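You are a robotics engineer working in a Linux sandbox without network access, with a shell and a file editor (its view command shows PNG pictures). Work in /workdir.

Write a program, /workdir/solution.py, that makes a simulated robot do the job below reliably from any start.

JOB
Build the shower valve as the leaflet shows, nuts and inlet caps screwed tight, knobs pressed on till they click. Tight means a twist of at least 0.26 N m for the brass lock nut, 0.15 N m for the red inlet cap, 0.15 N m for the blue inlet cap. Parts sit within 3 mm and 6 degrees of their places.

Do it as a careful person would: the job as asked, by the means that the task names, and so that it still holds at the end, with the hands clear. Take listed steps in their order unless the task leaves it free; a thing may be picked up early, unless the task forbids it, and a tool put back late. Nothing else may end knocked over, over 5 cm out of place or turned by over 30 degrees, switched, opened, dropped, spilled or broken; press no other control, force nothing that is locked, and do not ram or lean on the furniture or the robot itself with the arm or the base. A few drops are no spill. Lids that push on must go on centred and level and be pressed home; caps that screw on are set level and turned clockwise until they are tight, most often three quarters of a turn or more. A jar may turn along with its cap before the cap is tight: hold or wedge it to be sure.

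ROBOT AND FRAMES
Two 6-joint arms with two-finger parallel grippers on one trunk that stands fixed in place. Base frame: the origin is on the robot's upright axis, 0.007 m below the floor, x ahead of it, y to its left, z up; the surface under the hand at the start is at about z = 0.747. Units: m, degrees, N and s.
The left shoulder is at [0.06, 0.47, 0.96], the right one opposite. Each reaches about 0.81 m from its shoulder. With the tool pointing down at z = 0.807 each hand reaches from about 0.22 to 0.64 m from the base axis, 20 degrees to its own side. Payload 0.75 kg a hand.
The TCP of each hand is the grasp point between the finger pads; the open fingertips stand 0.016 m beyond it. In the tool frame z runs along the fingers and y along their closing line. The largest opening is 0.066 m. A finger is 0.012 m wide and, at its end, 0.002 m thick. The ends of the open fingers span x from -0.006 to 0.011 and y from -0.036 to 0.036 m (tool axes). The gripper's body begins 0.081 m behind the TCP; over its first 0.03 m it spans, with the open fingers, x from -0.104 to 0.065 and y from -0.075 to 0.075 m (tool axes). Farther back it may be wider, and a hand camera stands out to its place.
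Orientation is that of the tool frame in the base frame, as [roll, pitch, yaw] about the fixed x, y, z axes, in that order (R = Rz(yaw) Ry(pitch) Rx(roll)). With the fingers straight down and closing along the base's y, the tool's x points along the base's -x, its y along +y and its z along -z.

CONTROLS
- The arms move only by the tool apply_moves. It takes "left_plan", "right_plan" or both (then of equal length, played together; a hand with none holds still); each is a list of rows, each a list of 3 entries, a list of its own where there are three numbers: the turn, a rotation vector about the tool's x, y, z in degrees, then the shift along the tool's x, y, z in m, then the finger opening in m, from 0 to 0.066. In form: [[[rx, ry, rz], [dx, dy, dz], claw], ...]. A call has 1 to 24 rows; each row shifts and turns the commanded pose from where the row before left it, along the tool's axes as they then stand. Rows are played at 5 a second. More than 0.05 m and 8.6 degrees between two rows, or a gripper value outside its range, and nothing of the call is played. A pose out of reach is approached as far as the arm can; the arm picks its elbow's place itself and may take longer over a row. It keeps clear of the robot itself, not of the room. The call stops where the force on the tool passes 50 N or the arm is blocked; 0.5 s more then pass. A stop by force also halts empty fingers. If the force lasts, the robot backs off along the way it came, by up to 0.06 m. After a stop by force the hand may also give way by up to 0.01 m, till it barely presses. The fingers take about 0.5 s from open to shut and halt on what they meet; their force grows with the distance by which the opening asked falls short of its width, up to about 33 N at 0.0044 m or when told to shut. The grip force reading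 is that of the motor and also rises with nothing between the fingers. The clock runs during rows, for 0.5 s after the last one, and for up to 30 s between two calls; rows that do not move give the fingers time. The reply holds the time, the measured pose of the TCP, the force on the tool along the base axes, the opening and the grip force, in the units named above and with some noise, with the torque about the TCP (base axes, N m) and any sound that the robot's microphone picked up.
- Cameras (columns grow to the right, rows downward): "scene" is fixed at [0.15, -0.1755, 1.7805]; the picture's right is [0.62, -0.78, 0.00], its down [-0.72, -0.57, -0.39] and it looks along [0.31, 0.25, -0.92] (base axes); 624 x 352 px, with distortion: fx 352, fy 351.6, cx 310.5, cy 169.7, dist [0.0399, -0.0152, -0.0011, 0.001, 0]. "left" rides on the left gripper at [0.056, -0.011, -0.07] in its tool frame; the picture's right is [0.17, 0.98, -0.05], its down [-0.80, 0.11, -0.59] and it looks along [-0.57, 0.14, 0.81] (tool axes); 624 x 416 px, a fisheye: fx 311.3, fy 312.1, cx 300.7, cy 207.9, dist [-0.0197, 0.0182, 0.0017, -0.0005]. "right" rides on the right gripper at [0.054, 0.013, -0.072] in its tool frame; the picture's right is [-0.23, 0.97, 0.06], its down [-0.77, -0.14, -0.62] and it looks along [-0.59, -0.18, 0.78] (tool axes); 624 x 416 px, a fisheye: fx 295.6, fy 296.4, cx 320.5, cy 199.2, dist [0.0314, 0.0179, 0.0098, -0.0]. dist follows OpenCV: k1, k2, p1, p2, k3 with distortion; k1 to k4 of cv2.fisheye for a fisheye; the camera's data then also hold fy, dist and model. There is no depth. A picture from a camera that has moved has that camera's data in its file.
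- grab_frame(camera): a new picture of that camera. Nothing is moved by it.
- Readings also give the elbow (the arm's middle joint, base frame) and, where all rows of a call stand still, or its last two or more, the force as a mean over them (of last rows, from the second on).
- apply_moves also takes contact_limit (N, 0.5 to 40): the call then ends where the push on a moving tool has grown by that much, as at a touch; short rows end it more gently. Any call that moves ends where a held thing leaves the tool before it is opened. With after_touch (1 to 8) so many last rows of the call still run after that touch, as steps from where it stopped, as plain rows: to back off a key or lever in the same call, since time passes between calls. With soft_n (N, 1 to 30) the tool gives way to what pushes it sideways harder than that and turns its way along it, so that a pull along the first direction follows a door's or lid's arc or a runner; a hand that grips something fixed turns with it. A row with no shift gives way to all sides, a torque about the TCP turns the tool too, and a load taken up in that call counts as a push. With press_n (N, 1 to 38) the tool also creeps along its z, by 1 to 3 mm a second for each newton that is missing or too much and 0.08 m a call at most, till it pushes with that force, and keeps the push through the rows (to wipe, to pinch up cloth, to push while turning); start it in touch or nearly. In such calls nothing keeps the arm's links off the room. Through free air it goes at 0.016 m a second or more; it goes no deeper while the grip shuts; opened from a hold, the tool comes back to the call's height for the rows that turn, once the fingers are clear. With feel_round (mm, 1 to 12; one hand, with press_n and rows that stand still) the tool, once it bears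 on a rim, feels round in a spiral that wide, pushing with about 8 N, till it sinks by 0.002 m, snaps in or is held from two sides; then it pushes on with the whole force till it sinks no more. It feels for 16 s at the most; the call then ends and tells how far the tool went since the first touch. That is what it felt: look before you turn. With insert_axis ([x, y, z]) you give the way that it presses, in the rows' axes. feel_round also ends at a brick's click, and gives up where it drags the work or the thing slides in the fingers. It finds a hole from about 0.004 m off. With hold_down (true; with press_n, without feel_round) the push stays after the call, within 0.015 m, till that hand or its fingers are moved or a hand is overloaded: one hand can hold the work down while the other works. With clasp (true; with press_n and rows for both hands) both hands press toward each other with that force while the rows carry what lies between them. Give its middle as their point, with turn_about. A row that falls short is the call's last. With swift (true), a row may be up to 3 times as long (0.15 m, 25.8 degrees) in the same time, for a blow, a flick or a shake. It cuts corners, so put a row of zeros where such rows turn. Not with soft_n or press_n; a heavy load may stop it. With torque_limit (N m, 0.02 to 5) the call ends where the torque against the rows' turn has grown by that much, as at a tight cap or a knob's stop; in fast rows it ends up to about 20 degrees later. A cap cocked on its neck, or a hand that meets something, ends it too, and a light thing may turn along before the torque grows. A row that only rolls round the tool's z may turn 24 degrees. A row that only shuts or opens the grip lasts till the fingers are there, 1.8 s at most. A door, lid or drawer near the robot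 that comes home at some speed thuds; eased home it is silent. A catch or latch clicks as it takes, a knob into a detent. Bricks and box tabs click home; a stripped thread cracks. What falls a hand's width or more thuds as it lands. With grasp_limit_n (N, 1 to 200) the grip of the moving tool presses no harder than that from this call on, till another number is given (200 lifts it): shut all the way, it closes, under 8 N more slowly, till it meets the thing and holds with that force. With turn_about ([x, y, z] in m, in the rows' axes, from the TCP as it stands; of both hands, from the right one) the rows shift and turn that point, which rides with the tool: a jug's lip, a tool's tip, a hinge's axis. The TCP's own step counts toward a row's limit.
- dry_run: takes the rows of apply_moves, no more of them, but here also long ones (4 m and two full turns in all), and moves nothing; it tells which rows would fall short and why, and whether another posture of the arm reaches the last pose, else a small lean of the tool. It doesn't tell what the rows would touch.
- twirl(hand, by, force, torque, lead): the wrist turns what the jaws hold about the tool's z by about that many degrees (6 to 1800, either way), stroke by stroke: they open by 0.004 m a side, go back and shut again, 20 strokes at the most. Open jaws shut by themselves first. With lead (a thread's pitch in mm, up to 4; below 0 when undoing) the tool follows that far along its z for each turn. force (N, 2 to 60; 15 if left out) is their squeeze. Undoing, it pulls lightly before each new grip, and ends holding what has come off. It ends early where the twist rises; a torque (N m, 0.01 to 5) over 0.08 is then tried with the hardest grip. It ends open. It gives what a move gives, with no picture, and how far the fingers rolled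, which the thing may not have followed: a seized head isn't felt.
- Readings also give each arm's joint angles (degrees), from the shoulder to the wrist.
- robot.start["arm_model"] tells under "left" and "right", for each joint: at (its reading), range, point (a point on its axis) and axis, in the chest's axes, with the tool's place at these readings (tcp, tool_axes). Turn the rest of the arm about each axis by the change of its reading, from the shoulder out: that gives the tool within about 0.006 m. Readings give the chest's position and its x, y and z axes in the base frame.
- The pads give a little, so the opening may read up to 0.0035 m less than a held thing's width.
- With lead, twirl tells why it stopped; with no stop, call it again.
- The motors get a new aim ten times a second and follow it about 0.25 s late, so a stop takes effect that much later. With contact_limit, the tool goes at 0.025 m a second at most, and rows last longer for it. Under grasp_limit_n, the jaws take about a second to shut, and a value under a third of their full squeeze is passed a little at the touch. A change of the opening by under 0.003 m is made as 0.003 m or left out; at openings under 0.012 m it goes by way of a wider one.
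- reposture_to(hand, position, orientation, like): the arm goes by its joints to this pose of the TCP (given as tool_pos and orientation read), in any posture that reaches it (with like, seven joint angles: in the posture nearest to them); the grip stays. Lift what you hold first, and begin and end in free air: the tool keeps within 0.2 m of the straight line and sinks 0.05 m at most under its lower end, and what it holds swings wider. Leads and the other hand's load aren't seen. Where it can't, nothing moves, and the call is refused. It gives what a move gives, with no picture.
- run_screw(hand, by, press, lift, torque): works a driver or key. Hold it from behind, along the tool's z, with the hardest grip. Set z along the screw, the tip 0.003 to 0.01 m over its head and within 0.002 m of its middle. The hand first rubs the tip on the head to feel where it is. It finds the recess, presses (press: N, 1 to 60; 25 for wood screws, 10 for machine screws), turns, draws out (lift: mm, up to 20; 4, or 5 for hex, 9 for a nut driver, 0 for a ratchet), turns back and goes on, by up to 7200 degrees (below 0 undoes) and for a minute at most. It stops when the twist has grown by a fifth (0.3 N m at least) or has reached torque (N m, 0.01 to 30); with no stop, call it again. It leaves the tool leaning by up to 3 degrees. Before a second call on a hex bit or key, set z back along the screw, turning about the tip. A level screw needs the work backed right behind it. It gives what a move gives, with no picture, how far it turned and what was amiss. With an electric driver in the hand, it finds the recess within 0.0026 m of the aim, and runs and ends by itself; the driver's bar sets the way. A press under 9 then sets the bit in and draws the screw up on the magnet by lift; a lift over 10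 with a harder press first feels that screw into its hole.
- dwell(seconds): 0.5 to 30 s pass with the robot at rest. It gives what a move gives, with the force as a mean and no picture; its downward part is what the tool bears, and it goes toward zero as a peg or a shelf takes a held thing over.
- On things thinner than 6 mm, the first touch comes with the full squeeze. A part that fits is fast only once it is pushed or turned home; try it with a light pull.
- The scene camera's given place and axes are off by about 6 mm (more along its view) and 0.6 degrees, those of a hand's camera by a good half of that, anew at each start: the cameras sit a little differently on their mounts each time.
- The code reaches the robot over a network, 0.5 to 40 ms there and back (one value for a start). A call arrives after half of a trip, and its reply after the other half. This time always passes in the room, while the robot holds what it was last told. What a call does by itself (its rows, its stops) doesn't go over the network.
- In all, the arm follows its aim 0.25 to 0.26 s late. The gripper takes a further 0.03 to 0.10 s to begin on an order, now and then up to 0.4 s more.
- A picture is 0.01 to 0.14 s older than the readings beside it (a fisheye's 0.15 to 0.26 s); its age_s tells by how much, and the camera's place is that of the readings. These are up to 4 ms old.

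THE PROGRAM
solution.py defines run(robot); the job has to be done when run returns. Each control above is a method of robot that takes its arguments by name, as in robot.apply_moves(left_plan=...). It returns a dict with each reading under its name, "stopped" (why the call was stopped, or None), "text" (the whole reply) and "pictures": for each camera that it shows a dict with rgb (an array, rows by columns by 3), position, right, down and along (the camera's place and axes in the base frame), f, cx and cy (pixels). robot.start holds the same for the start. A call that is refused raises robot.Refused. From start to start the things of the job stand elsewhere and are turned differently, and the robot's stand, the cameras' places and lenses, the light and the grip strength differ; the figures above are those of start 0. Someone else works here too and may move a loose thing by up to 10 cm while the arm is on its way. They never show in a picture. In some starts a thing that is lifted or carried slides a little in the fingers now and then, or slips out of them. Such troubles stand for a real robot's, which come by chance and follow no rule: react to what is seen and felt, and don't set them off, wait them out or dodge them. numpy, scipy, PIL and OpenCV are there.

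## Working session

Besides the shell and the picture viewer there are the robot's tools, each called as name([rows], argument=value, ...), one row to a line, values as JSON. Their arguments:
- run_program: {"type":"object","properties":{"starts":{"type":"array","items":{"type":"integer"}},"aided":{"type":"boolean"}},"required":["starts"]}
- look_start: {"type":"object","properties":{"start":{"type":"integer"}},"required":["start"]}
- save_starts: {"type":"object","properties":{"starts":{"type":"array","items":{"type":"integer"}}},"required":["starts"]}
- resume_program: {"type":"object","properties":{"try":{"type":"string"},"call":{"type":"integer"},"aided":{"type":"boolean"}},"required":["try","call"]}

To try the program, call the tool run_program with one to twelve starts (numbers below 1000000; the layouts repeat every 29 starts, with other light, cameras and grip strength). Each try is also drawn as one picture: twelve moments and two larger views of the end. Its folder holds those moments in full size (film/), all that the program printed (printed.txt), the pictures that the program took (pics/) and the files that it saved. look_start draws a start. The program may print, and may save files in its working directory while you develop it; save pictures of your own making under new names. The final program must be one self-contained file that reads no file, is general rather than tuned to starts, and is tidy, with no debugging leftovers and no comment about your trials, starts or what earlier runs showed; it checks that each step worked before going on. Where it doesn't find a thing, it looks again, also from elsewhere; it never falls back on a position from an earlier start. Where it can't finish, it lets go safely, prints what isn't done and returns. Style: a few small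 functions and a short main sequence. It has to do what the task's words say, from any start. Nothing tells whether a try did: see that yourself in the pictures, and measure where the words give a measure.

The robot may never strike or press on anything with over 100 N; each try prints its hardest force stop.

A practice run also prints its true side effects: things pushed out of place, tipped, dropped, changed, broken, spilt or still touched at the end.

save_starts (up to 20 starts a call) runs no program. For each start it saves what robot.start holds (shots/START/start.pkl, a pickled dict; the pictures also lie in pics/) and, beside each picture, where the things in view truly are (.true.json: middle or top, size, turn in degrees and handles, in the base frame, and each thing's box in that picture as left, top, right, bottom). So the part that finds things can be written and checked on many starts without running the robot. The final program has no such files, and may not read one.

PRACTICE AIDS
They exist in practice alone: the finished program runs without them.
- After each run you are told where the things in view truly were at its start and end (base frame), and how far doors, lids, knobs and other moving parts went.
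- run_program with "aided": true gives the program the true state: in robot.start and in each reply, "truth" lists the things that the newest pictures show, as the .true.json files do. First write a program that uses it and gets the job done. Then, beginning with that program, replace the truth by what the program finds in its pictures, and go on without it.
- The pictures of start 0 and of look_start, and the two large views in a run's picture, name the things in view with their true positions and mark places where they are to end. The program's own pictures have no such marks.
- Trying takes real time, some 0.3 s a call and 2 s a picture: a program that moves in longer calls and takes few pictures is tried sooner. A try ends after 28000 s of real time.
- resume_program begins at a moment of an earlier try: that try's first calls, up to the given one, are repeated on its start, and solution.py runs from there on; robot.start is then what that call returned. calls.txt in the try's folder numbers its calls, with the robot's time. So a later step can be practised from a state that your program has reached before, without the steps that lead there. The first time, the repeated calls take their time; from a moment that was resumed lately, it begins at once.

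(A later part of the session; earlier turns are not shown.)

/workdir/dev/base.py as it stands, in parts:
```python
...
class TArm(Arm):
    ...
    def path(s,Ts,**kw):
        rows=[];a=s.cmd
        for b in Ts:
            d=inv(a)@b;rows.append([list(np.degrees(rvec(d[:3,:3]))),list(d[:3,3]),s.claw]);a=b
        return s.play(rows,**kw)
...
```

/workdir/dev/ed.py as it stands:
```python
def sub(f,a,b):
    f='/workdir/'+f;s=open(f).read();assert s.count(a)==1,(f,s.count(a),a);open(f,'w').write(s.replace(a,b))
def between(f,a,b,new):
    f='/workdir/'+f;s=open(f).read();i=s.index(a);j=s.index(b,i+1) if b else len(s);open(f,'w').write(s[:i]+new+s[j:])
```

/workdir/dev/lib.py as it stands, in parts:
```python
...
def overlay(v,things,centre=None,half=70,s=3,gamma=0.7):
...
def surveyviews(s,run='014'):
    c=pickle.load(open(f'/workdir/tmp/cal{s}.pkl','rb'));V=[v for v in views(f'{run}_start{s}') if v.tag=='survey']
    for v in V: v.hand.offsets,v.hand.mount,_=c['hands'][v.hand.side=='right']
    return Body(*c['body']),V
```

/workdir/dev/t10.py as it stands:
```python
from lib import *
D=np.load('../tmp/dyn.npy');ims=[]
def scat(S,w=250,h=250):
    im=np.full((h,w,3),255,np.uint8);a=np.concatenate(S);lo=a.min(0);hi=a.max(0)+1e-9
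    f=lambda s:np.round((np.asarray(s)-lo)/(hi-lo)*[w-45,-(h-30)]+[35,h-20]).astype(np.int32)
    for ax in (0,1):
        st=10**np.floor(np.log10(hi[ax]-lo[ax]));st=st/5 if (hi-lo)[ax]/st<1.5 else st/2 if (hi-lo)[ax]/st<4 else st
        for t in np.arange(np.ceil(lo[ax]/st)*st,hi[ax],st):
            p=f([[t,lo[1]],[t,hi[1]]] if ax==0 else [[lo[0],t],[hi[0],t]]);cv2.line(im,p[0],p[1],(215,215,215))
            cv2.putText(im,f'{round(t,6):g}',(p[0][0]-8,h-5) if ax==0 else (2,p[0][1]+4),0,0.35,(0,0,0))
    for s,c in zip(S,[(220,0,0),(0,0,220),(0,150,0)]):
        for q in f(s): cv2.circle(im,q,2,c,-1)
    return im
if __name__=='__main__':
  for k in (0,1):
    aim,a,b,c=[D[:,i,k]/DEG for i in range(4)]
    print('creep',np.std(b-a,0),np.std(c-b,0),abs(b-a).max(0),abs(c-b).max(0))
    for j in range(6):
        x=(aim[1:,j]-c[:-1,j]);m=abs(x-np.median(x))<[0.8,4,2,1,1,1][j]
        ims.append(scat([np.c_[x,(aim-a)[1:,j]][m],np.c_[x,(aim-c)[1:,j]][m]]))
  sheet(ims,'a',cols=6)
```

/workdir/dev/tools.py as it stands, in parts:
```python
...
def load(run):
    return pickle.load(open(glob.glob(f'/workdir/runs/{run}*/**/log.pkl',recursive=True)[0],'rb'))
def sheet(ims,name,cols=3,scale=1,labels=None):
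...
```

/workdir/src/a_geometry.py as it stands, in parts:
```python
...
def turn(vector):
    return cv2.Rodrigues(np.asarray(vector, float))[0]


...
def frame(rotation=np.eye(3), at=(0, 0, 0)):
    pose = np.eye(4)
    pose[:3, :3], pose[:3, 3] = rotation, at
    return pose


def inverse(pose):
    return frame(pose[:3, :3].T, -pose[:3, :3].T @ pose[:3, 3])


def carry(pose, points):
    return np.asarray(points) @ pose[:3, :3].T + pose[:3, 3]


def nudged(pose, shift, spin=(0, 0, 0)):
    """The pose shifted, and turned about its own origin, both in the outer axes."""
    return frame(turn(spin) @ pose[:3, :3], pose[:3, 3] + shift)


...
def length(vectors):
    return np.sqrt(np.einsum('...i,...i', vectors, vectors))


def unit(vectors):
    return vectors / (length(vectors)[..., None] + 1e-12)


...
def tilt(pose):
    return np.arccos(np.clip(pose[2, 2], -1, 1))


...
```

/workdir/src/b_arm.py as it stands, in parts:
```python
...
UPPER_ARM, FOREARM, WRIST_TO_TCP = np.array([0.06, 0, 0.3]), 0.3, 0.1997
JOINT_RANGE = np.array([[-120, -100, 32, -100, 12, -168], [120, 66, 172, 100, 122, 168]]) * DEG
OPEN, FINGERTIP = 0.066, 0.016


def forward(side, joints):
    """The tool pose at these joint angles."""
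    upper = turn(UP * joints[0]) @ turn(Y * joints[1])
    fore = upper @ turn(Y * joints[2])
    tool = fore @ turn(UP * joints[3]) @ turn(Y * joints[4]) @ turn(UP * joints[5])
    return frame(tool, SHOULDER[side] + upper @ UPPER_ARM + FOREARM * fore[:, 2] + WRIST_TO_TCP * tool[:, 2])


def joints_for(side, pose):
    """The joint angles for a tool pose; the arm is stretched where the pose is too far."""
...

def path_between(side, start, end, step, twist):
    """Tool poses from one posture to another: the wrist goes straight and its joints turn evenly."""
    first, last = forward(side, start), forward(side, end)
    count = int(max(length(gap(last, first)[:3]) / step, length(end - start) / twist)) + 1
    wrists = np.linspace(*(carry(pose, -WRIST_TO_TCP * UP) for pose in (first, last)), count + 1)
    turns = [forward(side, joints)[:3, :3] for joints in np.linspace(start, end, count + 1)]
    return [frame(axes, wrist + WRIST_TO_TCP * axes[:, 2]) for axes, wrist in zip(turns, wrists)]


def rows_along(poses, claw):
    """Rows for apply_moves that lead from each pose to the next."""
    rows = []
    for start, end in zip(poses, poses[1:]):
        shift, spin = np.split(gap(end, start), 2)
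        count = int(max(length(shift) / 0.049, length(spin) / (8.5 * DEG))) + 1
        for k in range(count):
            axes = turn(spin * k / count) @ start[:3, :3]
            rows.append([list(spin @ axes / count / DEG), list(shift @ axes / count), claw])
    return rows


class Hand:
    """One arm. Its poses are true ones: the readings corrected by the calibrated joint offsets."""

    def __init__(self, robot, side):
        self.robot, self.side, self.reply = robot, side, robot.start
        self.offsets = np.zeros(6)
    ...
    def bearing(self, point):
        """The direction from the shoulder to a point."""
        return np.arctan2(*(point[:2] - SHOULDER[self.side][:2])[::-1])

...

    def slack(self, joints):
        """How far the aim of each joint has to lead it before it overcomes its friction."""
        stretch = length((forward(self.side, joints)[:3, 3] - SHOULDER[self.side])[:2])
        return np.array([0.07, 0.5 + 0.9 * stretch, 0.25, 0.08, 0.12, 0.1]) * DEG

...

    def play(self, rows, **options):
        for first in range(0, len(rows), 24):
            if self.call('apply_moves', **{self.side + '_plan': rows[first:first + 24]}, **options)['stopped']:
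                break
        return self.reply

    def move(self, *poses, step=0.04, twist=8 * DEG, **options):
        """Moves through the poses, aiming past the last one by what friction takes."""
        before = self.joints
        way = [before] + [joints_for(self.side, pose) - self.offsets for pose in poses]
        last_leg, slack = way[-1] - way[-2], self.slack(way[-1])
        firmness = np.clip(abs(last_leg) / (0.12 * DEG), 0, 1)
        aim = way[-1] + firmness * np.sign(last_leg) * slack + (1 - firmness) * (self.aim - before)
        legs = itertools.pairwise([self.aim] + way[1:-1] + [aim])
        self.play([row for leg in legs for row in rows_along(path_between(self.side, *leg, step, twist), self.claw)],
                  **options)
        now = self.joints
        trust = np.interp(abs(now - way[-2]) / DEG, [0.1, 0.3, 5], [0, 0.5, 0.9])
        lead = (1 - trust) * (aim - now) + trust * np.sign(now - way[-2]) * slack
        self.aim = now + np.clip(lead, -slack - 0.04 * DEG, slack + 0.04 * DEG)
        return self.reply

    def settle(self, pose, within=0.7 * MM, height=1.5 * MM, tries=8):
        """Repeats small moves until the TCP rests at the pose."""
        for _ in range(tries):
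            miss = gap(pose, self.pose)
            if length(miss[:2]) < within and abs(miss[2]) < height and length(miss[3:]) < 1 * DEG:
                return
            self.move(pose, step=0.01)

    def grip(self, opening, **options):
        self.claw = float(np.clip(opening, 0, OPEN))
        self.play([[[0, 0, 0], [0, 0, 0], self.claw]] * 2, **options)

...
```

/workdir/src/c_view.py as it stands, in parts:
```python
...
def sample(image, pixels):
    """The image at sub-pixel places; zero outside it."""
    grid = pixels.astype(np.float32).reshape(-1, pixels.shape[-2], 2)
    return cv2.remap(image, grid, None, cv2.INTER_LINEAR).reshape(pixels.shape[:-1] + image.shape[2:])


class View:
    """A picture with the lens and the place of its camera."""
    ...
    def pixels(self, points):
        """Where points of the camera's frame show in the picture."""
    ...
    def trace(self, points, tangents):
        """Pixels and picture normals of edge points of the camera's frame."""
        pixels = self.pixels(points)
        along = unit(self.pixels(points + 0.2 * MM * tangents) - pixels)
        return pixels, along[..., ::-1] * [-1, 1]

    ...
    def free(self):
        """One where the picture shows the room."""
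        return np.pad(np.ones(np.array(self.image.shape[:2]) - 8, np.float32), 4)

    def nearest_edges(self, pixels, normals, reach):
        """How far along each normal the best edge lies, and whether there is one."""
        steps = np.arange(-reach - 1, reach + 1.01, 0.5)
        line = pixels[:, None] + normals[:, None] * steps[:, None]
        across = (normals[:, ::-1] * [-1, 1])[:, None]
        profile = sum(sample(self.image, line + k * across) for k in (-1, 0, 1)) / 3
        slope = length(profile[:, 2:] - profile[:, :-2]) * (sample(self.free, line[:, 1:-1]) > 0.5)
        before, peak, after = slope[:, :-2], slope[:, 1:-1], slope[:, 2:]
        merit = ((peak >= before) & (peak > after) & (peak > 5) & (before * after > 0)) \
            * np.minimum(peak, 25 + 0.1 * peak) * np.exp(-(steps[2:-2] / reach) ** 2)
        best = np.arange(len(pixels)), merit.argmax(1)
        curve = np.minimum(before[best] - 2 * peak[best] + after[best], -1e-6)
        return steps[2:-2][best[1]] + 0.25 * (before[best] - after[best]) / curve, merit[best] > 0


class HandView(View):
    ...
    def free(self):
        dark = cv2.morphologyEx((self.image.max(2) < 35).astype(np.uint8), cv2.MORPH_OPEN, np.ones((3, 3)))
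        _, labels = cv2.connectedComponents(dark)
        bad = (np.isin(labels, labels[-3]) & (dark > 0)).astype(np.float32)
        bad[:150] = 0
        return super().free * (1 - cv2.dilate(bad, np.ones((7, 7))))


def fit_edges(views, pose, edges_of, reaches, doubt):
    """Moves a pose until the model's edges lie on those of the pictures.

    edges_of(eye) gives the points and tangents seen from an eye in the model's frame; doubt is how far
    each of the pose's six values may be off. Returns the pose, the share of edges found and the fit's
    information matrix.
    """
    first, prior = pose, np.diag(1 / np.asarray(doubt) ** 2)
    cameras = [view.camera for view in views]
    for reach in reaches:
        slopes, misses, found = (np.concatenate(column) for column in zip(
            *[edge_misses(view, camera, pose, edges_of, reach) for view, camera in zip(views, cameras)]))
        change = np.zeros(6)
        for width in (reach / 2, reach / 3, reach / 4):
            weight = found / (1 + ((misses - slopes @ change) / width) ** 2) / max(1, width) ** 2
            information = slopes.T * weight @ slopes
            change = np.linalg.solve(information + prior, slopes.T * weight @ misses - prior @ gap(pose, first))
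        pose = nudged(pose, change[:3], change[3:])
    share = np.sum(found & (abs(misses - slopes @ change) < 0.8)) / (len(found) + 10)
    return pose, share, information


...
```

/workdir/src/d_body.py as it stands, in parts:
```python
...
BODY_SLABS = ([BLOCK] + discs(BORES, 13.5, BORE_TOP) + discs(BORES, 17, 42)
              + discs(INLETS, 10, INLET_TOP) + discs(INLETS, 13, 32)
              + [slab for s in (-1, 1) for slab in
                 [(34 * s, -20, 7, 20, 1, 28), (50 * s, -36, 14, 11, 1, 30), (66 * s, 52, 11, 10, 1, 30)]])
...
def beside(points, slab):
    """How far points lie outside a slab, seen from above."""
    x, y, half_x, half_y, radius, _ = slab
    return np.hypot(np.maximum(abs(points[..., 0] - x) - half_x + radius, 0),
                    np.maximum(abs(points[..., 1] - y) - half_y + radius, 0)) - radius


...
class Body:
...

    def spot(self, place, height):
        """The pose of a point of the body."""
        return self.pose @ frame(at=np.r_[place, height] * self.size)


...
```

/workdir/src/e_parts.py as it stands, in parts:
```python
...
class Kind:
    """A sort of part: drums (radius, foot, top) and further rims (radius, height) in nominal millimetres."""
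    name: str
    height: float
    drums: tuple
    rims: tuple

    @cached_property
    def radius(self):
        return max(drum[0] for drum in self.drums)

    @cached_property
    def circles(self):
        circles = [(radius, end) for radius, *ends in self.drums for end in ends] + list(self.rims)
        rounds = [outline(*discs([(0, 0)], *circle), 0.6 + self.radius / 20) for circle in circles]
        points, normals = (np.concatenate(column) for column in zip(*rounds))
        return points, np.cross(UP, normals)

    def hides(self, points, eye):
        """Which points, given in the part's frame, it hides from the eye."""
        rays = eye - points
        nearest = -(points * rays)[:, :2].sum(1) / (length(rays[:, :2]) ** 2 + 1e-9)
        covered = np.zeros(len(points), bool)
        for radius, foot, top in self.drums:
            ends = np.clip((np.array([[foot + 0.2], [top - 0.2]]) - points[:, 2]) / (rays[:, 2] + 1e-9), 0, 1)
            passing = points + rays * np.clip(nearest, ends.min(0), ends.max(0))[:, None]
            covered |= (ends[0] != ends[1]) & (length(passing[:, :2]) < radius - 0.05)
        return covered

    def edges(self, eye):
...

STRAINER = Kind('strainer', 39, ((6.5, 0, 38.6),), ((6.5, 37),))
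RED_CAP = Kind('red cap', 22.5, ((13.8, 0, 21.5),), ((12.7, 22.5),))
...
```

```bash
cd /workdir/dev; cat > t14.py <<'E'
from lib import *
S=(0,1,3,5,7,8,14,20,22,23)
VV=[v for s in S for v in [surveyviews(s)[1][i] for i in (3,9)]]
for v in VV: v.__dict__['free']=View.free.func(v)
P=np.array([[-16.5,40.2,-34],[-1.4,33.3,14.7],[8.4,33.3,15.3],[8.4,35,15.3],[17.2,61,-34]])
def E(P):
    pts=[];tan=[]
    for a,b,n in ((0,1,14),(1,2,8),(3,4,14)):
        for s in (1,-1):
            A,B=P[a]*[1,s,1],P[b]*[1,s,1];pts.append(np.linspace(A,B,n+2)[1:-1]);tan.append(np.tile(unit(B-A),(n,1)))
    return np.concatenate(pts)*MM,np.concatenate(tan)
for it in range(4):
    F=[fit_edges([v],v.tool,lambda e:E(P),(12,8,5,3,2,2),[3*MM]*3+[0.1*DEG]*3) for v in VV]
    obs=[]
    for v,f in zip(VV,F):
        rel=inverse(v.camera)@f[0];p,t=E(P);u,n=v.trace(carry(rel,p),t@rel[:3,:3].T);m,ok=v.nearest_edges(u,n,4);obs.append((u+n*m[:,None],n*ok[:,None]))
    def res(x):
        p,_=E(x[:15].reshape(5,3));d=x[15:].reshape(-1,6)
        return np.concatenate([((v.pixels(carry(inverse(nudged(v.hand.mount,k[:3]*MM,k[3:]*DEG)),p))-u)*n).sum(1) for v,(u,n),k in zip(VV,obs,d)]+[(d*[.2,.2,.2,3,3,3]).ravel(),(x[:15]-P.ravel())*0.3])
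    r=least_squares(res,np.r_[P.ravel(),np.zeros(120)],loss='soft_l1',f_scale=0.5);P=r.x[:15].reshape(5,3)
print(P,np.median(abs(r.fun)));d=r.x[15:].reshape(-1,6);print(np.c_[S,d[::2],d[1::2]]);print(d.std(0),[round(f[1],2) for f in F])
E
python3 t14.py
```

```text
[[-19.29  38.18 -33.98]
 [ -1.38  33.17  15.94]
 [  8.33  33.29  16.15]
 [  8.6   36.08  14.58]
 [ 19.05  57.46 -35.72]] 0.0879328040730605
[[ 0.   -0.05 -0.21 -0.61  0.07  0.09 -0.37 -0.26 -0.24  0.09 -0.01 -0.03  0.04]
 [ 1.   -0.3  -0.32 -0.1   0.02  0.02 -0.18 -0.3   0.14  1.11  0.02  0.05  0.21]
 [ 3.    0.25 -0.28 -1.44  0.03  0.05 -0.08 -0.14  0.08  1.22 -0.01  0.02  0.23]
 [ 5.    0.68 -0.23  0.45  0.02 -0.07 -0.25 -0.15 -0.35 -0.74 -0.01 -0.12  0.01]
 [ 7.   -0.13 -0.32  0.92 -0.01 -0.14 -0.2  -0.29 -0.4   1.48 -0.01  0.08 -0.02]
 [ 8.   -0.1  -0.28 -0.08 -0.04 -0.01 -0.73 -0.03  0.34 -0.45 -0.1  -0.11  0.44]
 [14.    0.53 -0.11  0.6  -0.02 -0.05  0.53 -0.28  0.11  0.08 -0.05  0.03  0.21]
 [20.    0.09 -0.58 -1.57  0.02  0.01 -0.06  0.13 -0.2  -0.77  0.04  0.03 -0.08]
 [22.   -0.5  -0.11  1.3   0.1   0.1  -0.06 -0.08  0.11  0.49 -0.1   0.01  0.32]
 [23.    0.39 -0.09 -1.49 -0.08  0.    0.12  0.05 -0.54  0.66  0.03 -0.01 -0.36]]
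[0.29 0.23 0.92 0.05 0.07 0.29] [np.float64(0.88), np.float64(0.88), np.float64(0.84), np.float64(0.88), np.float64(0.88), np.float64(0.88), np.float64(0.88), np.float64(0.87), np.float64(0.85), np.float64(0.88), np.float64(0.65), np.float64(0.87), np.float64(0.8), np.float64(0.82), np.float64(0.87), np.float64(0.88), np.float64(0.87), np.float64(0.88), np.float64(0.87), np.float64(0.87)]
```

```bash
cd /workdir; python3 - <<'E'
import sys;sys.path.insert(0,'dev')
from ed import *
sub('src/b_arm.py','''OPEN, FINGERTIP = 0.066, 0.016
''','''OPEN, FINGERTIP = 0.066, 0.016
# Cross sections of a finger in the tool frame (mm): x from and to, y from and to beyond its pad, z.
FINGER = np.array([(-1.4, 8.4, 0, 2.5, 16), (-10.5, 13.7, 2.6, 13.5, -10), (-19.5, 19, 5.2, 24.5, -35),
                   (-24, 29, 6, 26, -50), (-30, 29, 6, 26, -65), (-30, 24, 6, 30, -81)])
''')
between('src/c_view.py','''    @cached_property
    def free(self):
        dark''','''def fit_edges''','''    @cached_property
    def free(self):
        fingers = np.zeros(self.image.shape[:2], np.float32)
        for side, sections in itertools.product((-1, 1), itertools.pairwise(FINGER * MM)):
            corners = [(x, side * (y + self.opening / 2), section[4])
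                       for section in sections for x in section[:2] for y in section[2:4]]
            pixels = self.pixels(carry(inverse(self.hand.mount), corners))
            cv2.fillConvexPoly(fingers, cv2.convexHull(np.int32(pixels.round())), 1)
        return super().free * (1 - cv2.dilate(fingers, np.ones((7, 7))))


''')
sub('src/c_view.py','''    def nearest_edges(''','''    @cached_property
    def cues(self):
        """Maps from 0 to 1: edges across each of eight directions, then each of the hues."""
        dx, dy = (cv2.Sobel(np.sqrt(self.image + 10), -1, *order, scale=0.125) for order in ((1, 0), (0, 1)))
        slopes = np.array([length(dx * np.cos(angle) + dy * np.sin(angle)) for angle in np.arange(8) * np.pi / 8])
        edges = np.maximum(slopes - np.roll(slopes, 4, 0), 0) ** 2
        red, green, blue = np.moveaxis(self.image, -1, 0)
        hues = [((red - green - np.maximum(green - blue, 0)) / (red + 20), 0.15, 0.35),
                ((blue - red) / (blue + 20), 0.15, 0.33),
                ((np.minimum(red, 1.4 * green) - blue) / (red + 10), 0.35, 0.65),
                (self.image.min(2), 110, 200), (-self.image.max(2), -110, -55)]
        hues = [np.clip((value - low) / (high - low), 0, 1) for value, low, high in hues]
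        return np.float16(np.concatenate([edges / (edges + 0.1), hues]) * self.free)

    def nearest_edges(''')
between('src/e_parts.py','STRAINER = Kind',None,'''RED, BLUE, GOLD, WHITE, DARK = range(8, 13)
STRAINER = Kind('strainer', 39, ((6.5, 0, 38.6),), ((6.5, 37), (6.5, 25), (6.5, 13)),
                ((WHITE, 3, 39), (DARK, 6.5, 31), (DARK, 6.5, 19)))
RED_CAP, BLUE_CAP = (Kind(name, 21, ((12.9, 0, 20),), ((11.9, 21),), ((hue, 8, 21), (hue, 12.9, 10)))
                     for name, hue in (('red cap', RED), ('blue cap', BLUE)))
CARTRIDGE = ((10, 0.5, 36), (7, 37, 59), (4.1, 60, 72))
FLOW = Kind('flow cartridge', 73, CARTRIDGE, ((10, 10),), ((BLUE, 10, 15), (BLUE, 10, 27), (GOLD, 7, 50)))
THERMOSTAT = Kind('thermostat cartridge', 73, CARTRIDGE, (), ((GOLD, 10, 34), (GOLD, 8.5, 37), (GOLD, 7, 50)))
NUT = Kind('lock nut', 15, ((16.3, 0.5, 14.3),), ((7.8, 15),), ((GOLD, 12, 15), (GOLD, 16.3, 8)))
STOP_RING = Kind('stop ring', 10, ((13, 0, 9.5),), ((7.8, 10),), ((GOLD, 10.4, 10),))
SLEEVE = Kind('sleeve', 44, ((22.5, 0, 22), (19.5, 23, 43.5)), ((17.5, 44),), ((DARK, 8, 44),))
TRIM_RING = Kind('trim ring', 9, ((27, 0, 6),), ((20.5, 9),), ((DARK, 24, 9),))
FLOW_KNOB = Kind('flow knob', 26, ((20.5, 0, 24),), ((18, 26), (12, 26.3)), ((WHITE, 8, 26.3),))
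HEAT_KNOB = Kind('temperature knob', 32, ((21.8, 0, 30),), ((19.1, 32), (12.7, 32.3)), ((RED, 8, 32.3),))


class Part:
    """A part; the origin of its pose is the middle of its foot."""

    def __init__(self, kind, pose, size):
        self.kind, self.pose, self.size = kind, pose, size

    def edges(self, eye):
        points, tangents = self.kind.edges(eye / self.size)
        return points * self.size, tangents

    def at(self, height):
        return carry(self.pose, UP * height * self.size)

    @property
    def middle(self):
        return self.at(self.kind.height / 2)

    def pattern(self, view, camera):
        """The pixels at which the part should show in a view, and the cue expected at each."""
        relative = inverse(camera) @ self.pose
        eye = inverse(relative)[:3, 3]
        points, tangents = self.edges(eye)
        pixels, normals = view.trace(carry(relative, points), tangents @ relative[:3, :3].T)
        directions = np.round(np.arctan2(normals[:, 1], normals[:, 0]) * 8 / np.pi).astype(int) % 8
        spots, hues = self.kind.spots
        shown = ~self.kind.hides(spots, eye / self.size)
        return np.r_[pixels, view.pixels(carry(relative, spots[shown] * self.size))], np.r_[directions, hues[shown]]

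    def likeness(self, view):
        """How well its edges and its hues agree with a view, and how much of it is in sight."""
        pixels, cues = self.pattern(view, view.camera)
        values, shown = look_up(view.cues, cues, pixels), sample(view.free, pixels) > 0.5
        return *(values[some].sum() / max(some.sum(), 1) for some in (shown & (cues < 8), shown & (cues >= 8))), \\
            shown.mean()


def look_up(maps, cues, pixels):
    columns, rows = np.moveaxis((pixels + 0.5).astype(int), -1, 0)
    return np.float32(maps[cues, rows.clip(0, maps.shape[1] - 1), columns.clip(0, maps.shape[2] - 1)])


def loose_cues(view):
    """A view's cues with some leeway in place, and edges only as far as they stand out."""
    maps = np.float32(view.cues)
    for edges in maps[:8]:
        edges[:] = cv2.GaussianBlur(cv2.dilate(edges, np.ones((2, 2))), (0, 0), 0.8)
        edges -= 0.8 * cv2.GaussianBlur(edges, (0, 0), 5)
    return maps


def sightings(view, maps, kind, rests, body):
    """The likeliest poses of a kind of part on the table in one view, for each of the ways it may rest."""
    camera, tile = view.camera, 36 * MM
    within = np.array(list(itertools.product(*[np.arange(-0.5, 0.5, 1 / 24) * tile] * 2, [0])))
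    found = []
    for rest in rests:
        height = (kind.height / 2 if abs(rest[2, 2]) > 0.5 else kind.radius) * body.size + body.pose[2, 3] + 5 * MM
        nodes = np.array(list(itertools.product(np.arange(0.12, 0.92, tile), np.arange(-0.72, 0.72, tile), [height])))
        seen = carry(inverse(camera), nodes)
        near = (length(seen) < 0.42) & (sample(cv2.blur(view.free, (21, 21)), view.pixels(seen)) > 0.2)
        for node in nodes[near]:
            part = Part(kind, frame(rest, node - rest[:, 2] * kind.height / 2 * body.size), body.size)
            pixels, cues = part.pattern(view, camera)
            pixels, cues = pixels[::3], cues[::3]
            shifts = view.pixels(carry(inverse(camera), node + within)) - view.pixels(carry(inverse(camera), node))
            weights = np.where(cues < 8, 1 / np.sum(cues < 8), 0.25 / max(np.sum(cues >= 8), 1))
            scores = look_up(maps, cues, pixels + shifts[:, None]) @ weights
            found.append((scores.max(), nudged(part.pose, within[scores.argmax()])))
    return sorted(found, key=lambda sighting: -sighting[0])[:8]


''')
sub('src/e_parts.py','''    rims: tuple

''','''    rims: tuple
    paint: tuple

''')
sub('src/e_parts.py','''    def hides(''','''    @cached_property
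    def spots(self):
        ring = np.array([turn(UP * angle)[:, 0] for angle in np.arange(0, 360, 15) * DEG])
        return (np.concatenate([radius * ring + height * UP for _, radius, height in self.paint]),
                np.repeat([hue for hue, *_ in self.paint], len(ring)))

    def hides(''')
E
cd dev; cat > t15.py <<'E'
from lib import *
from t6 import truth
LK=(STRAINER,RED_CAP,BLUE_CAP,FLOW,THERMOSTAT,NUT,STOP_RING);RK=(SLEEVE,TRIM_RING,FLOW_KNOB,HEAT_KNOB)
N=dict(zip(LK+RK,(2,1,1,2,1,3,1,3,3,2,1)))
def one(s):
    body,V=surveyviews(s);out={k:[] for k in N};t=time.time()
    for i,v in enumerate(V):
        maps=loose_cues(v)
        for k in (LK if i<6 else RK):
            for sc,pose in sightings(v,maps,k,[np.eye(3)],body):
                p=Part(k,pose,body.size);p.pose,share,_=fit_edges([v],pose,p.edges,(4,3,2,2,1.5),[6*MM]*3+[5*DEG]*2+[1e-4])
                out[k].append((sc,share,*p.likeness(v),i,p.pose))
    print(s,time.time()-t);pickle.dump({k.name:o for k,o in out.items()},open(f'../tmp/det{s}.pkl','wb'))
if __name__=='__main__':
    from multiprocessing import Pool
    Pool(2).map(one,list(map(int,sys.argv[1:])),1)
E
python3 t15.py 0 1 3 5 7 8 14 20 22 23
cat > t16.py <<'E'
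from t15 import *
from t10 import scat
R={k:([],[]) for k in N}
for s in (0,1,3,5,7,8,14,20,22,23):
    out=pickle.load(open(f'../tmp/det{s}.pkl','rb'));line=f'{s:2d}'
    for k in N:
        sc=lambda c:(c[1]+c[2]+0.5*c[3])*min(1,c[4]/0.8)/2.5
        kept=[]
        for c in sorted(out[k.name],key=lambda c:-sc(c)):
            if all(length(c[-1][:2,3]-d[-1][:2,3])>0.018 for d in kept): kept.append(c)
        line+=f' | {k.name[:4]+k.name[-4:-2]} {sc(kept[N[k]-1])*100:.0f} {sc(kept[N[k]])*100:.0f}'
    print(line)
E
python3 t16.py
```

```text
1 14.463896989822388
5 13.487837791442871
8 13.83455228805542
20 14.806337594985962
23 14.209354877471924
0 13.575250148773193
3 13.336304903030396
7 12.290103912353516
14 14.670908212661743
22 16.437392711639404
 0 | strain 86 77 | red  c 84 76 | blue c 82 64 | flowid 77 65 | therid 79 70 | lock n 89 67 | stopri 89 66 | sleeee 76 65 | trimri 83 64 | flowkn 81 56 | tempkn 84 64
 1 | strain 79 55 | red  c 84 69 | blue c 86 64 | flowid 80 66 | therid 79 72 | lock n 88 75 | stopri 90 64 | sleeee 80 61 | trimri 81 62 | flowkn 78 58 | tempkn 81 62
 3 | strain 73 65 | red  c 79 72 | blue c 82 64 | flowid 70 65 | therid 79 67 | lock n 75 62 | stopri 92 72 | sleeee 75 58 | trimri 75 60 | flowkn 78 61 | tempkn 84 58
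 5 | strain 77 62 | red  c 81 72 | blue c 75 64 | flowid 77 66 | therid 79 72 | lock n 89 62 | stopri 89 63 | sleeee 72 57 | trimri 79 58 | flowkn 81 55 | tempkn 79 63
 7 | strain 77 76 | red  c 84 67 | blue c 77 64 | flowid 81 71 | therid 85 72 | lock n 73 62 | stopri 80 68 | sleeee 73 55 | trimri 78 49 | flowkn 77 63 | tempkn 85 64
 8 | strain 80 57 | red  c 80 69 | blue c 79 63 | flowid 80 48 | therid 74 72 | lock n 86 74 | stopri 93 79 | sleeee 76 70 | trimri 80 60 | flowkn 84 56 | tempkn 83 65
14 | strain 79 77 | red  c 82 64 | blue c 81 62 | flowid 75 63 | therid 75 64 | lock n 80 67 | stopri 84 68 | sleeee 78 61 | trimri 78 54 | flowkn 78 57 | tempkn 82 58
20 | strain 80 77 | red  c 80 75 | blue c 84 65 | flowid 80 71 | therid 85 73 | lock n 85 70 | stopri 94 80 | sleeee 74 62 | trimri 77 52 | flowkn 84 55 | tempkn 71 68
22 | strain 86 74 | red  c 79 71 | blue c 77 66 | flowid 75 71 | therid 85 71 | lock n 75 71 | stopri 92 76 | sleeee 55 54 | trimri 79 48 | flowkn 81 56 | tempkn 81 63
23 | strain 76 76 | red  c 83 68 | blue c 83 64 | flowid 61 44 | therid 76 64 | lock n 72 71 | stopri 89 64 | sleeee 69 68 | trimri 78 56 | flowkn 80 55 | tempkn 83 62
```

```bash
cd /workdir/dev; cat > t16.py <<'E'
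from t15 import *
ims=[];lab=[]
for s in (0,1,3,5,7,8,14,20,22,23):
    out=pickle.load(open(f'../tmp/det{s}.pkl','rb'));body,V=surveyviews(s)
    sc=lambda c:(c[1]+c[2]+0.5*c[3])*min(1,c[4]/0.8)/2.5
    A=sorted([(sc(c),k,c) for k in N for c in out[k.name]],key=lambda a:-a[0]);kept=[];cnt={k:0 for k in N}
    for m,k,c in A:
        p=Part(k,c[-1],body.size)
        if m<0.5 or beside(carry(inverse(body.pose),p.middle)/body.size,PLATE)<0: continue
        if any(length((p.middle-q.middle)[:2])<0.8*(k.radius+q.kind.radius)*MM for q in kept): continue
        kept.append(p);cnt[k]+=1
        if (cnt[k]<=N[k] and m<0.745) or (cnt[k]>N[k] and m>0.655):
            ims.append(overlay(V[c[5]],[p],half=42,s=2));lab.append(f"{'+' if cnt[k]<=N[k] else '-'}{s}{k.name[:4]} {c[1]*100:.0f} {c[2]*100:.0f} {c[3]*100:.0f} z{(p.pose[2,3]-body.pose[2,3])*1000:.0f}")
sheet(ims[:54],'a',cols=9,labels=lab);print(len(ims))
E
python3 t16.py
```

```text
20
```

View /workdir/tmp/a.png

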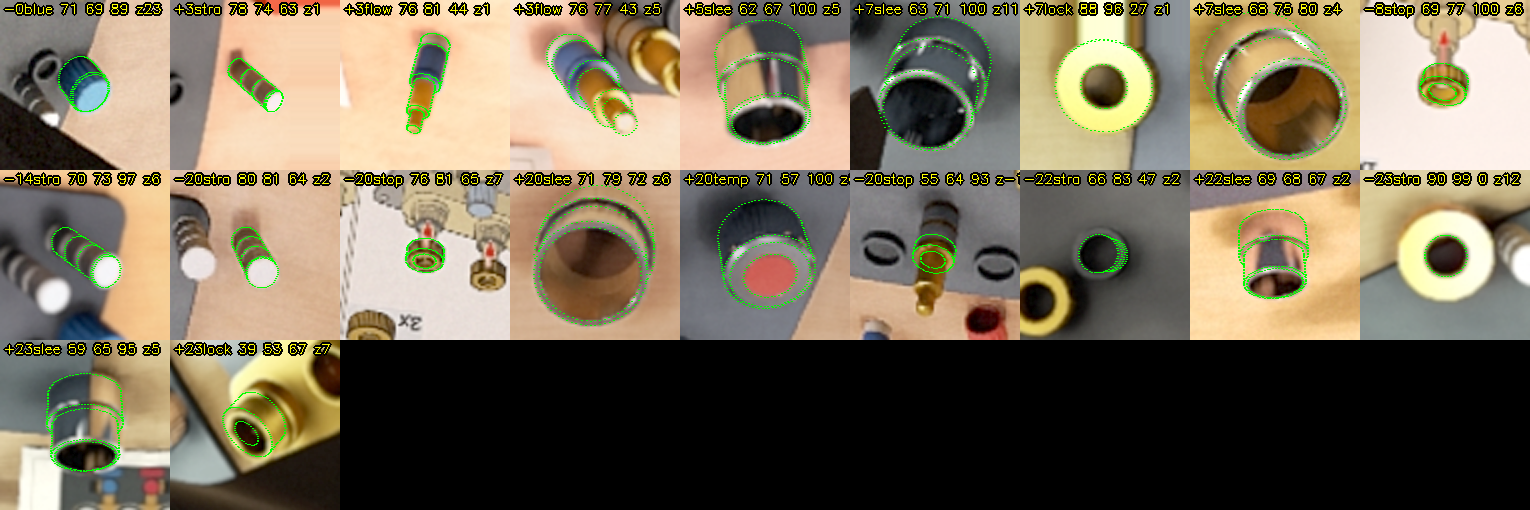

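```bash
cd /workdir; python3 - <<'E'
import sys;sys.path.insert(0,'dev')
from ed import *
f='src/b_arm.py'
sub(f,"[[-120, -100, 32, -100, 12, -168], [120, 66, 172, 100, 122, 168]]","[[-120, -100, 32, -150, 15, -165], [120, 66, 172, 150, 120, 165]]")
between(f,'def path_between','def rows_along','''def path_between(side, start, end, step, twist):
    """Tool poses from one posture to another, with all joints turning evenly."""
    distance = length(gap(forward(side, end), forward(side, start))[:3])
    count = int(max(distance / step, length(end - start) / twist)) + 1
    return [forward(side, joints) for joints in np.linspace(start, end, count + 1)]


def line(start, end):
    """Poses along the straight way from one pose to another."""
    shift, spin = np.split(gap(end, start), 2)
    return [nudged(start, k * shift, k * spin) for k in np.linspace(0, 1, int(length(shift) / 0.02) + 2)[1:]]


@lru_cache(maxsize=64)
def hull(opening):
    """Points on the fingers and on the front of the gripper's body, in the tool frame."""
    points = list(itertools.product(np.linspace(-45, 35, 9), np.linspace(-75, 75, 16), [-81]))
    points += itertools.product(np.linspace(-104, 65, 18), np.linspace(-30, 30, 7), [-76, -110])
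    for z in np.r_[16:-20:-3, -20:-82:-6]:
        x0, x1, y0, y1 = (np.interp(-z, -FINGER[:, 4], column) for column in FINGER.T[:4])
        across = np.linspace(y0, y1, 3) + opening / 2 / MM
        points += itertools.product(np.linspace(x0, x1, 5), np.r_[across, -across], [z])
    return np.array(points) * MM


''')
sub(f,'''    def slack(''','''    def eased(self, pose):
        """The pose, leant outward about the TCP as far as the arm needs to reach it."""
        across = turn(UP * self.bearing(pose[:3, 3]))[:, 1]
        for _ in range(45):
            joints = joints_for(self.side, pose)
            if joints[2] > JOINT_RANGE[0, 2] - 2 * DEG and joints[1] < JOINT_RANGE[1, 1] + 1 * DEG:
                break
            pose = nudged(pose, 0, -across * DEG)
        return pose

    def slack(''')
between(f,'    def settle(','    def grip(','''    def glide(self, pose, **options):
        return self.move(*map(self.eased, line(self.pose, pose)), **options)

    def travel(self, pose, height):
        """Goes up to the height, over to the pose and down to it."""
        def raised(low):
            return nudged(low, UP * max(0, height - low[2, 3]))

        rise, fall = line(self.pose, raised(self.pose)), line(raised(pose), pose)
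        ends = (joints_for(self.side, self.eased(raised(end))) for end in (self.pose, pose))
        over = [raised(between) for between in path_between(self.side, *ends, 0.07, 15 * DEG)[1:]]
        return self.move(*map(self.eased, rise + over + fall))

    def settle(self, pose, within=1 * MM, tries=4):
        """Repeats small moves until the TCP rests at the pose; tells whether it does."""
        for _ in range(tries):
            self.glide(pose, step=0.008)
            miss = gap(pose, self.pose)
            if length(miss[:2]) < within and abs(miss[2]) < 1.3 * within:
                return True
        return False

''')
sub(f,'''        way = [before] + [joints_for(self.side, pose) - self.offsets for pose in poses]
''','''        way = [before] + [joints_for(self.side, pose) - self.offsets for pose in poses]
        way = way[:1] + [a for a, b in itertools.pairwise(way[1:]) if length(a - b) > 1 * DEG] + way[-1:]
''')
sub(f,'''        self.play([row for leg in legs for row in rows_along(path_between(self.side, *leg, step, twist), self.claw)],
                  **options)
''','''        rows = [row for leg in legs for row in rows_along(path_between(self.side, *leg, step, twist), self.claw)]
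        self.play(rows + self.rest(1), **options)
''')
sub(f,"        self.play([[[0, 0, 0], [0, 0, 0], self.claw]] * 2, **options)","        self.play(self.rest(2), **options)")
sub(f,'''    def play(''','''    def rest(self, count):
        return [[[0, 0, 0], [0, 0, 0], self.claw]] * count

    def play(''')
f='src/e_parts.py'
between(f,'    def likeness(','def look_up','''    def likeness(self, view):
        """How well its edges and hues agree with a view, and how much of it is in sight."""
        pixels, cues = self.pattern(view, view.camera)
        values, shown = look_up(view.cues, cues, pixels), sample(view.free, pixels) > 0.5
        edges, hues = (values[some].sum() / max(some.sum(), 1) for some in (shown & (cues < 8), shown & (cues >= 8)))
        return 0.75 * edges + 0.25 * hues, shown.mean()

    def fitted(self, views, reaches, shift, lean):
        """The part moved onto the edges in the views, by about so much at most."""
        centre = UP * self.kind.height / 2 * self.size

        def edges(eye):
            points, tangents = self.edges(eye + centre)
            return points - centre, tangents

        doubt = np.r_[shift * np.ones(3), lean, lean, lean]
        pose = fit_edges(views, self.pose @ frame(at=centre), edges, reaches, doubt)[0]
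        return replace(self, pose=pose @ frame(at=-centre))

    def best_shift(self, view, camera, shifts):
        """The part moved by whichever of the shifts suits the view best, with a score for that."""
        pixels, cues = (column[::3] for column in self.pattern(view, camera))
        here, there = (view.pixels(carry(inverse(camera), self.middle + offset)) for offset in (0, shifts))
        weights = np.where(cues < 8, 1 / np.sum(cues < 8), 0.25 / max(np.sum(cues >= 8), 1))
        scores = look_up(view.loose_cues, cues, pixels + (there - here)[:, None]) @ weights
        return replace(self, pose=nudged(self.pose, shifts[scores.argmax()]), score=scores.max())

    def posts(self):
        """Upright cylinders (x, y, radius, top) that cover the part."""
        slant = np.sin(tilt(self.pose))
        return [(*centre[:2], radius * self.size, centre[2] + radius * self.size * slant + 1 * MM)
                for radius, foot, top in self.kind.drums
                for centre in map(self.at, np.linspace(foot, top, int((top - foot) * slant / 6) + 2))]


def grid(half, step):
    """Level shifts on a square grid."""
    return np.array(list(itertools.product(*[np.arange(-half, half + step / 2, step)] * 2, [0])))


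''')
between(f,'class Part:','    def edges(self, eye):\n        points, tangents = self.kind','''@dataclass(eq=False)
class Part:
    """A part; the origin of its pose is the middle of its foot."""
    kind: Kind
    pose: np.ndarray
    size: float
    score: float = 0

''')
between(f,'def loose_cues',None,'''def ranked(parts):
    return sorted(parts, key=lambda part: -part.score)


def sightings(view, kind, rests, body):
    """The likeliest places of a kind of part on the table in one view, resting in any of the given ways."""
    camera, within, found = view.camera, grid(18 * MM, 1.5 * MM), []
    in_sight = cv2.blur(view.free, (21, 21))
    for rest in rests:
        height = (kind.height / 2 if abs(rest[2, 2]) > 0.5 else kind.radius) * body.size + 5 * MM
        nodes = grid(0.72, 36 * MM) + [0.5, 0, body.pose[2, 3] + height]
        seen = carry(inverse(camera), nodes)
        for node in nodes[(length(seen) < SIGHT) & (sample(in_sight, view.pixels(seen)) > 0.2)]:
            part = Part(kind, frame(rest, node - rest[:, 2] * kind.height / 2 * body.size), body.size)
            found.append(part.best_shift(view, camera, within))
    found = [part.fitted([view], (4, 3, 2, 2, 1.5), 5 * MM, 5 * DEG) for part in ranked(found)[:8]]
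    return [replace(part, score=np.prod(part.likeness(view))) for part in found]


def in_sight(part, views):
    return [view for view in views
            if length(part.middle - view.camera[:3, 3]) < SIGHT and part.likeness(view)[1] > 0.6]


def confirmed(part, views):
    """The part fitted to all the views that show its place, scored by how well they agree."""
    views = in_sight(part, views)
    if not views:
        return replace(part, score=0)
    part = part.fitted(views, (6, 4, 3), 6 * MM, 5 * DEG)
    scores = sorted(part.fitted([view], (3, 2, 1.5), 2 * MM, 2 * DEG).likeness(view)[0] for view in views)
    return replace(part, score=np.average([0.45] + scores, weights=np.r_[0.3, np.linspace(1, 0.5, len(views))[::-1]]))


def distinct(parts, others=()):
    """The best of the parts that overlap neither each other nor the others."""
    kept = []
    for part in ranked(parts):
        axis = np.linspace(part.at(part.kind.height / 6), part.at(part.kind.height * 5 / 6), 5)[:, None]
        if all(length((axis - np.linspace(other.at(0), other.at(other.kind.height), 7))[..., :2]).min()
               > 0.6 * (part.kind.radius + other.kind.radius) * part.size for other in [*others, *kept]):
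            kept.append(part)
    return kept


''')
sub(f,"RED, BLUE, GOLD","SIGHT = 0.42\nRED, BLUE, GOLD")
sub('src/c_view.py','''    def nearest_edges(''','''    @cached_property
    def loose_cues(self):
        """The cues with some leeway in place, and edges only as far as they stand out."""
        maps = np.float32(self.cues)
        for edges in maps[:8]:
            edges[:] = cv2.GaussianBlur(cv2.dilate(edges, np.ones((2, 2))), (0, 0), 0.8)
            edges -= 0.8 * cv2.GaussianBlur(edges, (0, 0), 5)
        return np.float16(maps)

    def nearest_edges(''')
E
cat > src/f_bench.py <<'E'
# ---------------------------------------------------------------- the bench

KIT = {'left': {STRAINER: 2, RED_CAP: 1, BLUE_CAP: 1, FLOW: 2, THERMOSTAT: 1, NUT: 3, STOP_RING: 1},
       'right': {SLEEVE: 3, TRIM_RING: 3, FLOW_KNOB: 2, HEAT_KNOB: 1}}
STANDING = [np.eye(3)]
FALLEN = [turn(UP * yaw * DEG) @ turn(Y * np.pi / 2) for yaw in range(0, 360, 12)]


def spot_parts(views, wanted, rests, body, others):
    """The best sightings of the wanted kinds, up to the wanted number of each, clear of the others."""
    found = []
    for kind in wanted:
        guesses = [part for view in views for part in sightings(view, kind, rests, body) if part.score > 0.45]
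        found += [confirmed(part, views) for part in distinct(guesses, others)[:10]]
    found = distinct([part for part in found if part.score > 0.5 and not body.takes_in(part.middle)], others)
    return [part for kind, count in wanted.items() for part in [p for p in found if p.kind == kind][:count]]


E
python3 - <<'E'
import sys;sys.path.insert(0,'/workdir/dev')
from ed import *
sub('src/d_body.py','''    def spot(''','''    def takes_in(self, point):
        """Whether a point lies in or over the brass."""
        return any(beside(carry(inverse(self.pose), point) / self.size, slab) < 4 for slab in BODY_SLABS)

    def spot(''')
E
cd dev; cat > t15.py <<'E'
from lib import *
def one(s):
    body,V=surveyviews(s);t=time.time();out=[]
    for side,vs in (('left',V[:6]),('right',V[6:])):
        P=spot_parts(vs,{k:n+1 for k,n in KIT[side].items()},STANDING,body,[])
        good=[p for p in P if p.score>0.64];miss={k:2 for k,n in KIT[side].items() if sum(p.kind==k for p in good)<n}
        if miss: P=ranked(P+spot_parts(vs,miss,FALLEN,body,good))
        for k,n in KIT[side].items():
            for i,p in enumerate([p for p in P if p.kind==k]):
                v=max(in_sight(p,vs) or vs,key=lambda v:p.likeness(v)[0])
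                out.append((s,k.name,i<n,p.score,len(in_sight(p,vs)),(p.pose[2,3]-body.pose[2,3])/MM,tilt(p.pose)/DEG,overlay(v,[p],half=42,s=2),p.pose))
    print(s,round(time.time()-t),sum(o[2] for o in out),end='; ',flush=True);return out
if __name__=='__main__':
    from multiprocessing import Pool
    O=sum(Pool(2).map(one,list(map(int,sys.argv[1:])),1),[]);pickle.dump(O,open('../tmp/det.pkl','wb'))
    sel=sorted([o for o in O if o[2]],key=lambda o:o[3])[:18]+sorted([o for o in O if not o[2]],key=lambda o:-o[3])[:9]+[o for o in O if o[2] and o[6]>45]
    sheet([o[7] for o in sel],'a',cols=9,labels=[f"{'-+'[o[2]]}{o[0]}{o[1][:4]} {o[3]*100:.0f} n{o[4]} z{o[5]:.0f} t{o[6]:.0f}" for o in sel])
    print()
    for n in sorted({o[1] for o in O}): print(n,np.percentile([o[3] for o in O if o[2] and o[1]==n],[0,50]),'z',np.percentile([o[5] for o in O if o[2] and o[1]==n],[0,25,50,75,100]).round(),'tilt',np.percentile([o[6] for o in O if o[2] and o[1]==n],[50,75,100]).round())
E
python3 t15.py 0 1 3 5 7 8 14 20 22 23
```

```text
0 18 20; 1 19 20; 5 87 20; 3 95 20; 7 45 20; 14 18 20; 20 18 20; 8 81 20; 23 53 20; 22 93 20; 
blue cap [0.75 0.81] z [ 5. 13. 15. 16. 23.] tilt [ 2.  2. 11.]
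flow cartridge [0.59 0.73] z [ 1.  1.  5. 11. 13.] tilt [ 1.  1. 92.]
flow knob [0.66 0.76] z [ 8.  9. 10. 11. 14.] tilt [1. 2. 5.]
lock nut [0.64 0.81] z [-1.  7.  8.  9. 12.] tilt [ 2.  4. 22.]
red cap [0.64 0.79] z [ 9. 14. 16. 16. 28.] tilt [ 3.  3. 10.]
sleeve [0.52 0.76] z [-4.  1.  4. 10. 36.] tilt [ 1.  2. 83.]
stop ring [0.71 0.81] z [-2.  7.  8.  9. 11.] tilt [ 2.  2. 10.]
strainer [0.64 0.74] z [-2.  8.  9. 10. 11.] tilt [2. 4. 8.]
temperature knob [0.55 0.71] z [ 2.  5.  9. 11. 11.] tilt [2. 3. 5.]
thermostat cartridge [0.57 0.71] z [ 1.  4.  9. 10. 18.] tilt [ 1.  3. 90.]
trim ring [0.74 0.79] z [-1.  5.  8. 10. 11.] tilt [ 4.  8. 13.]
```

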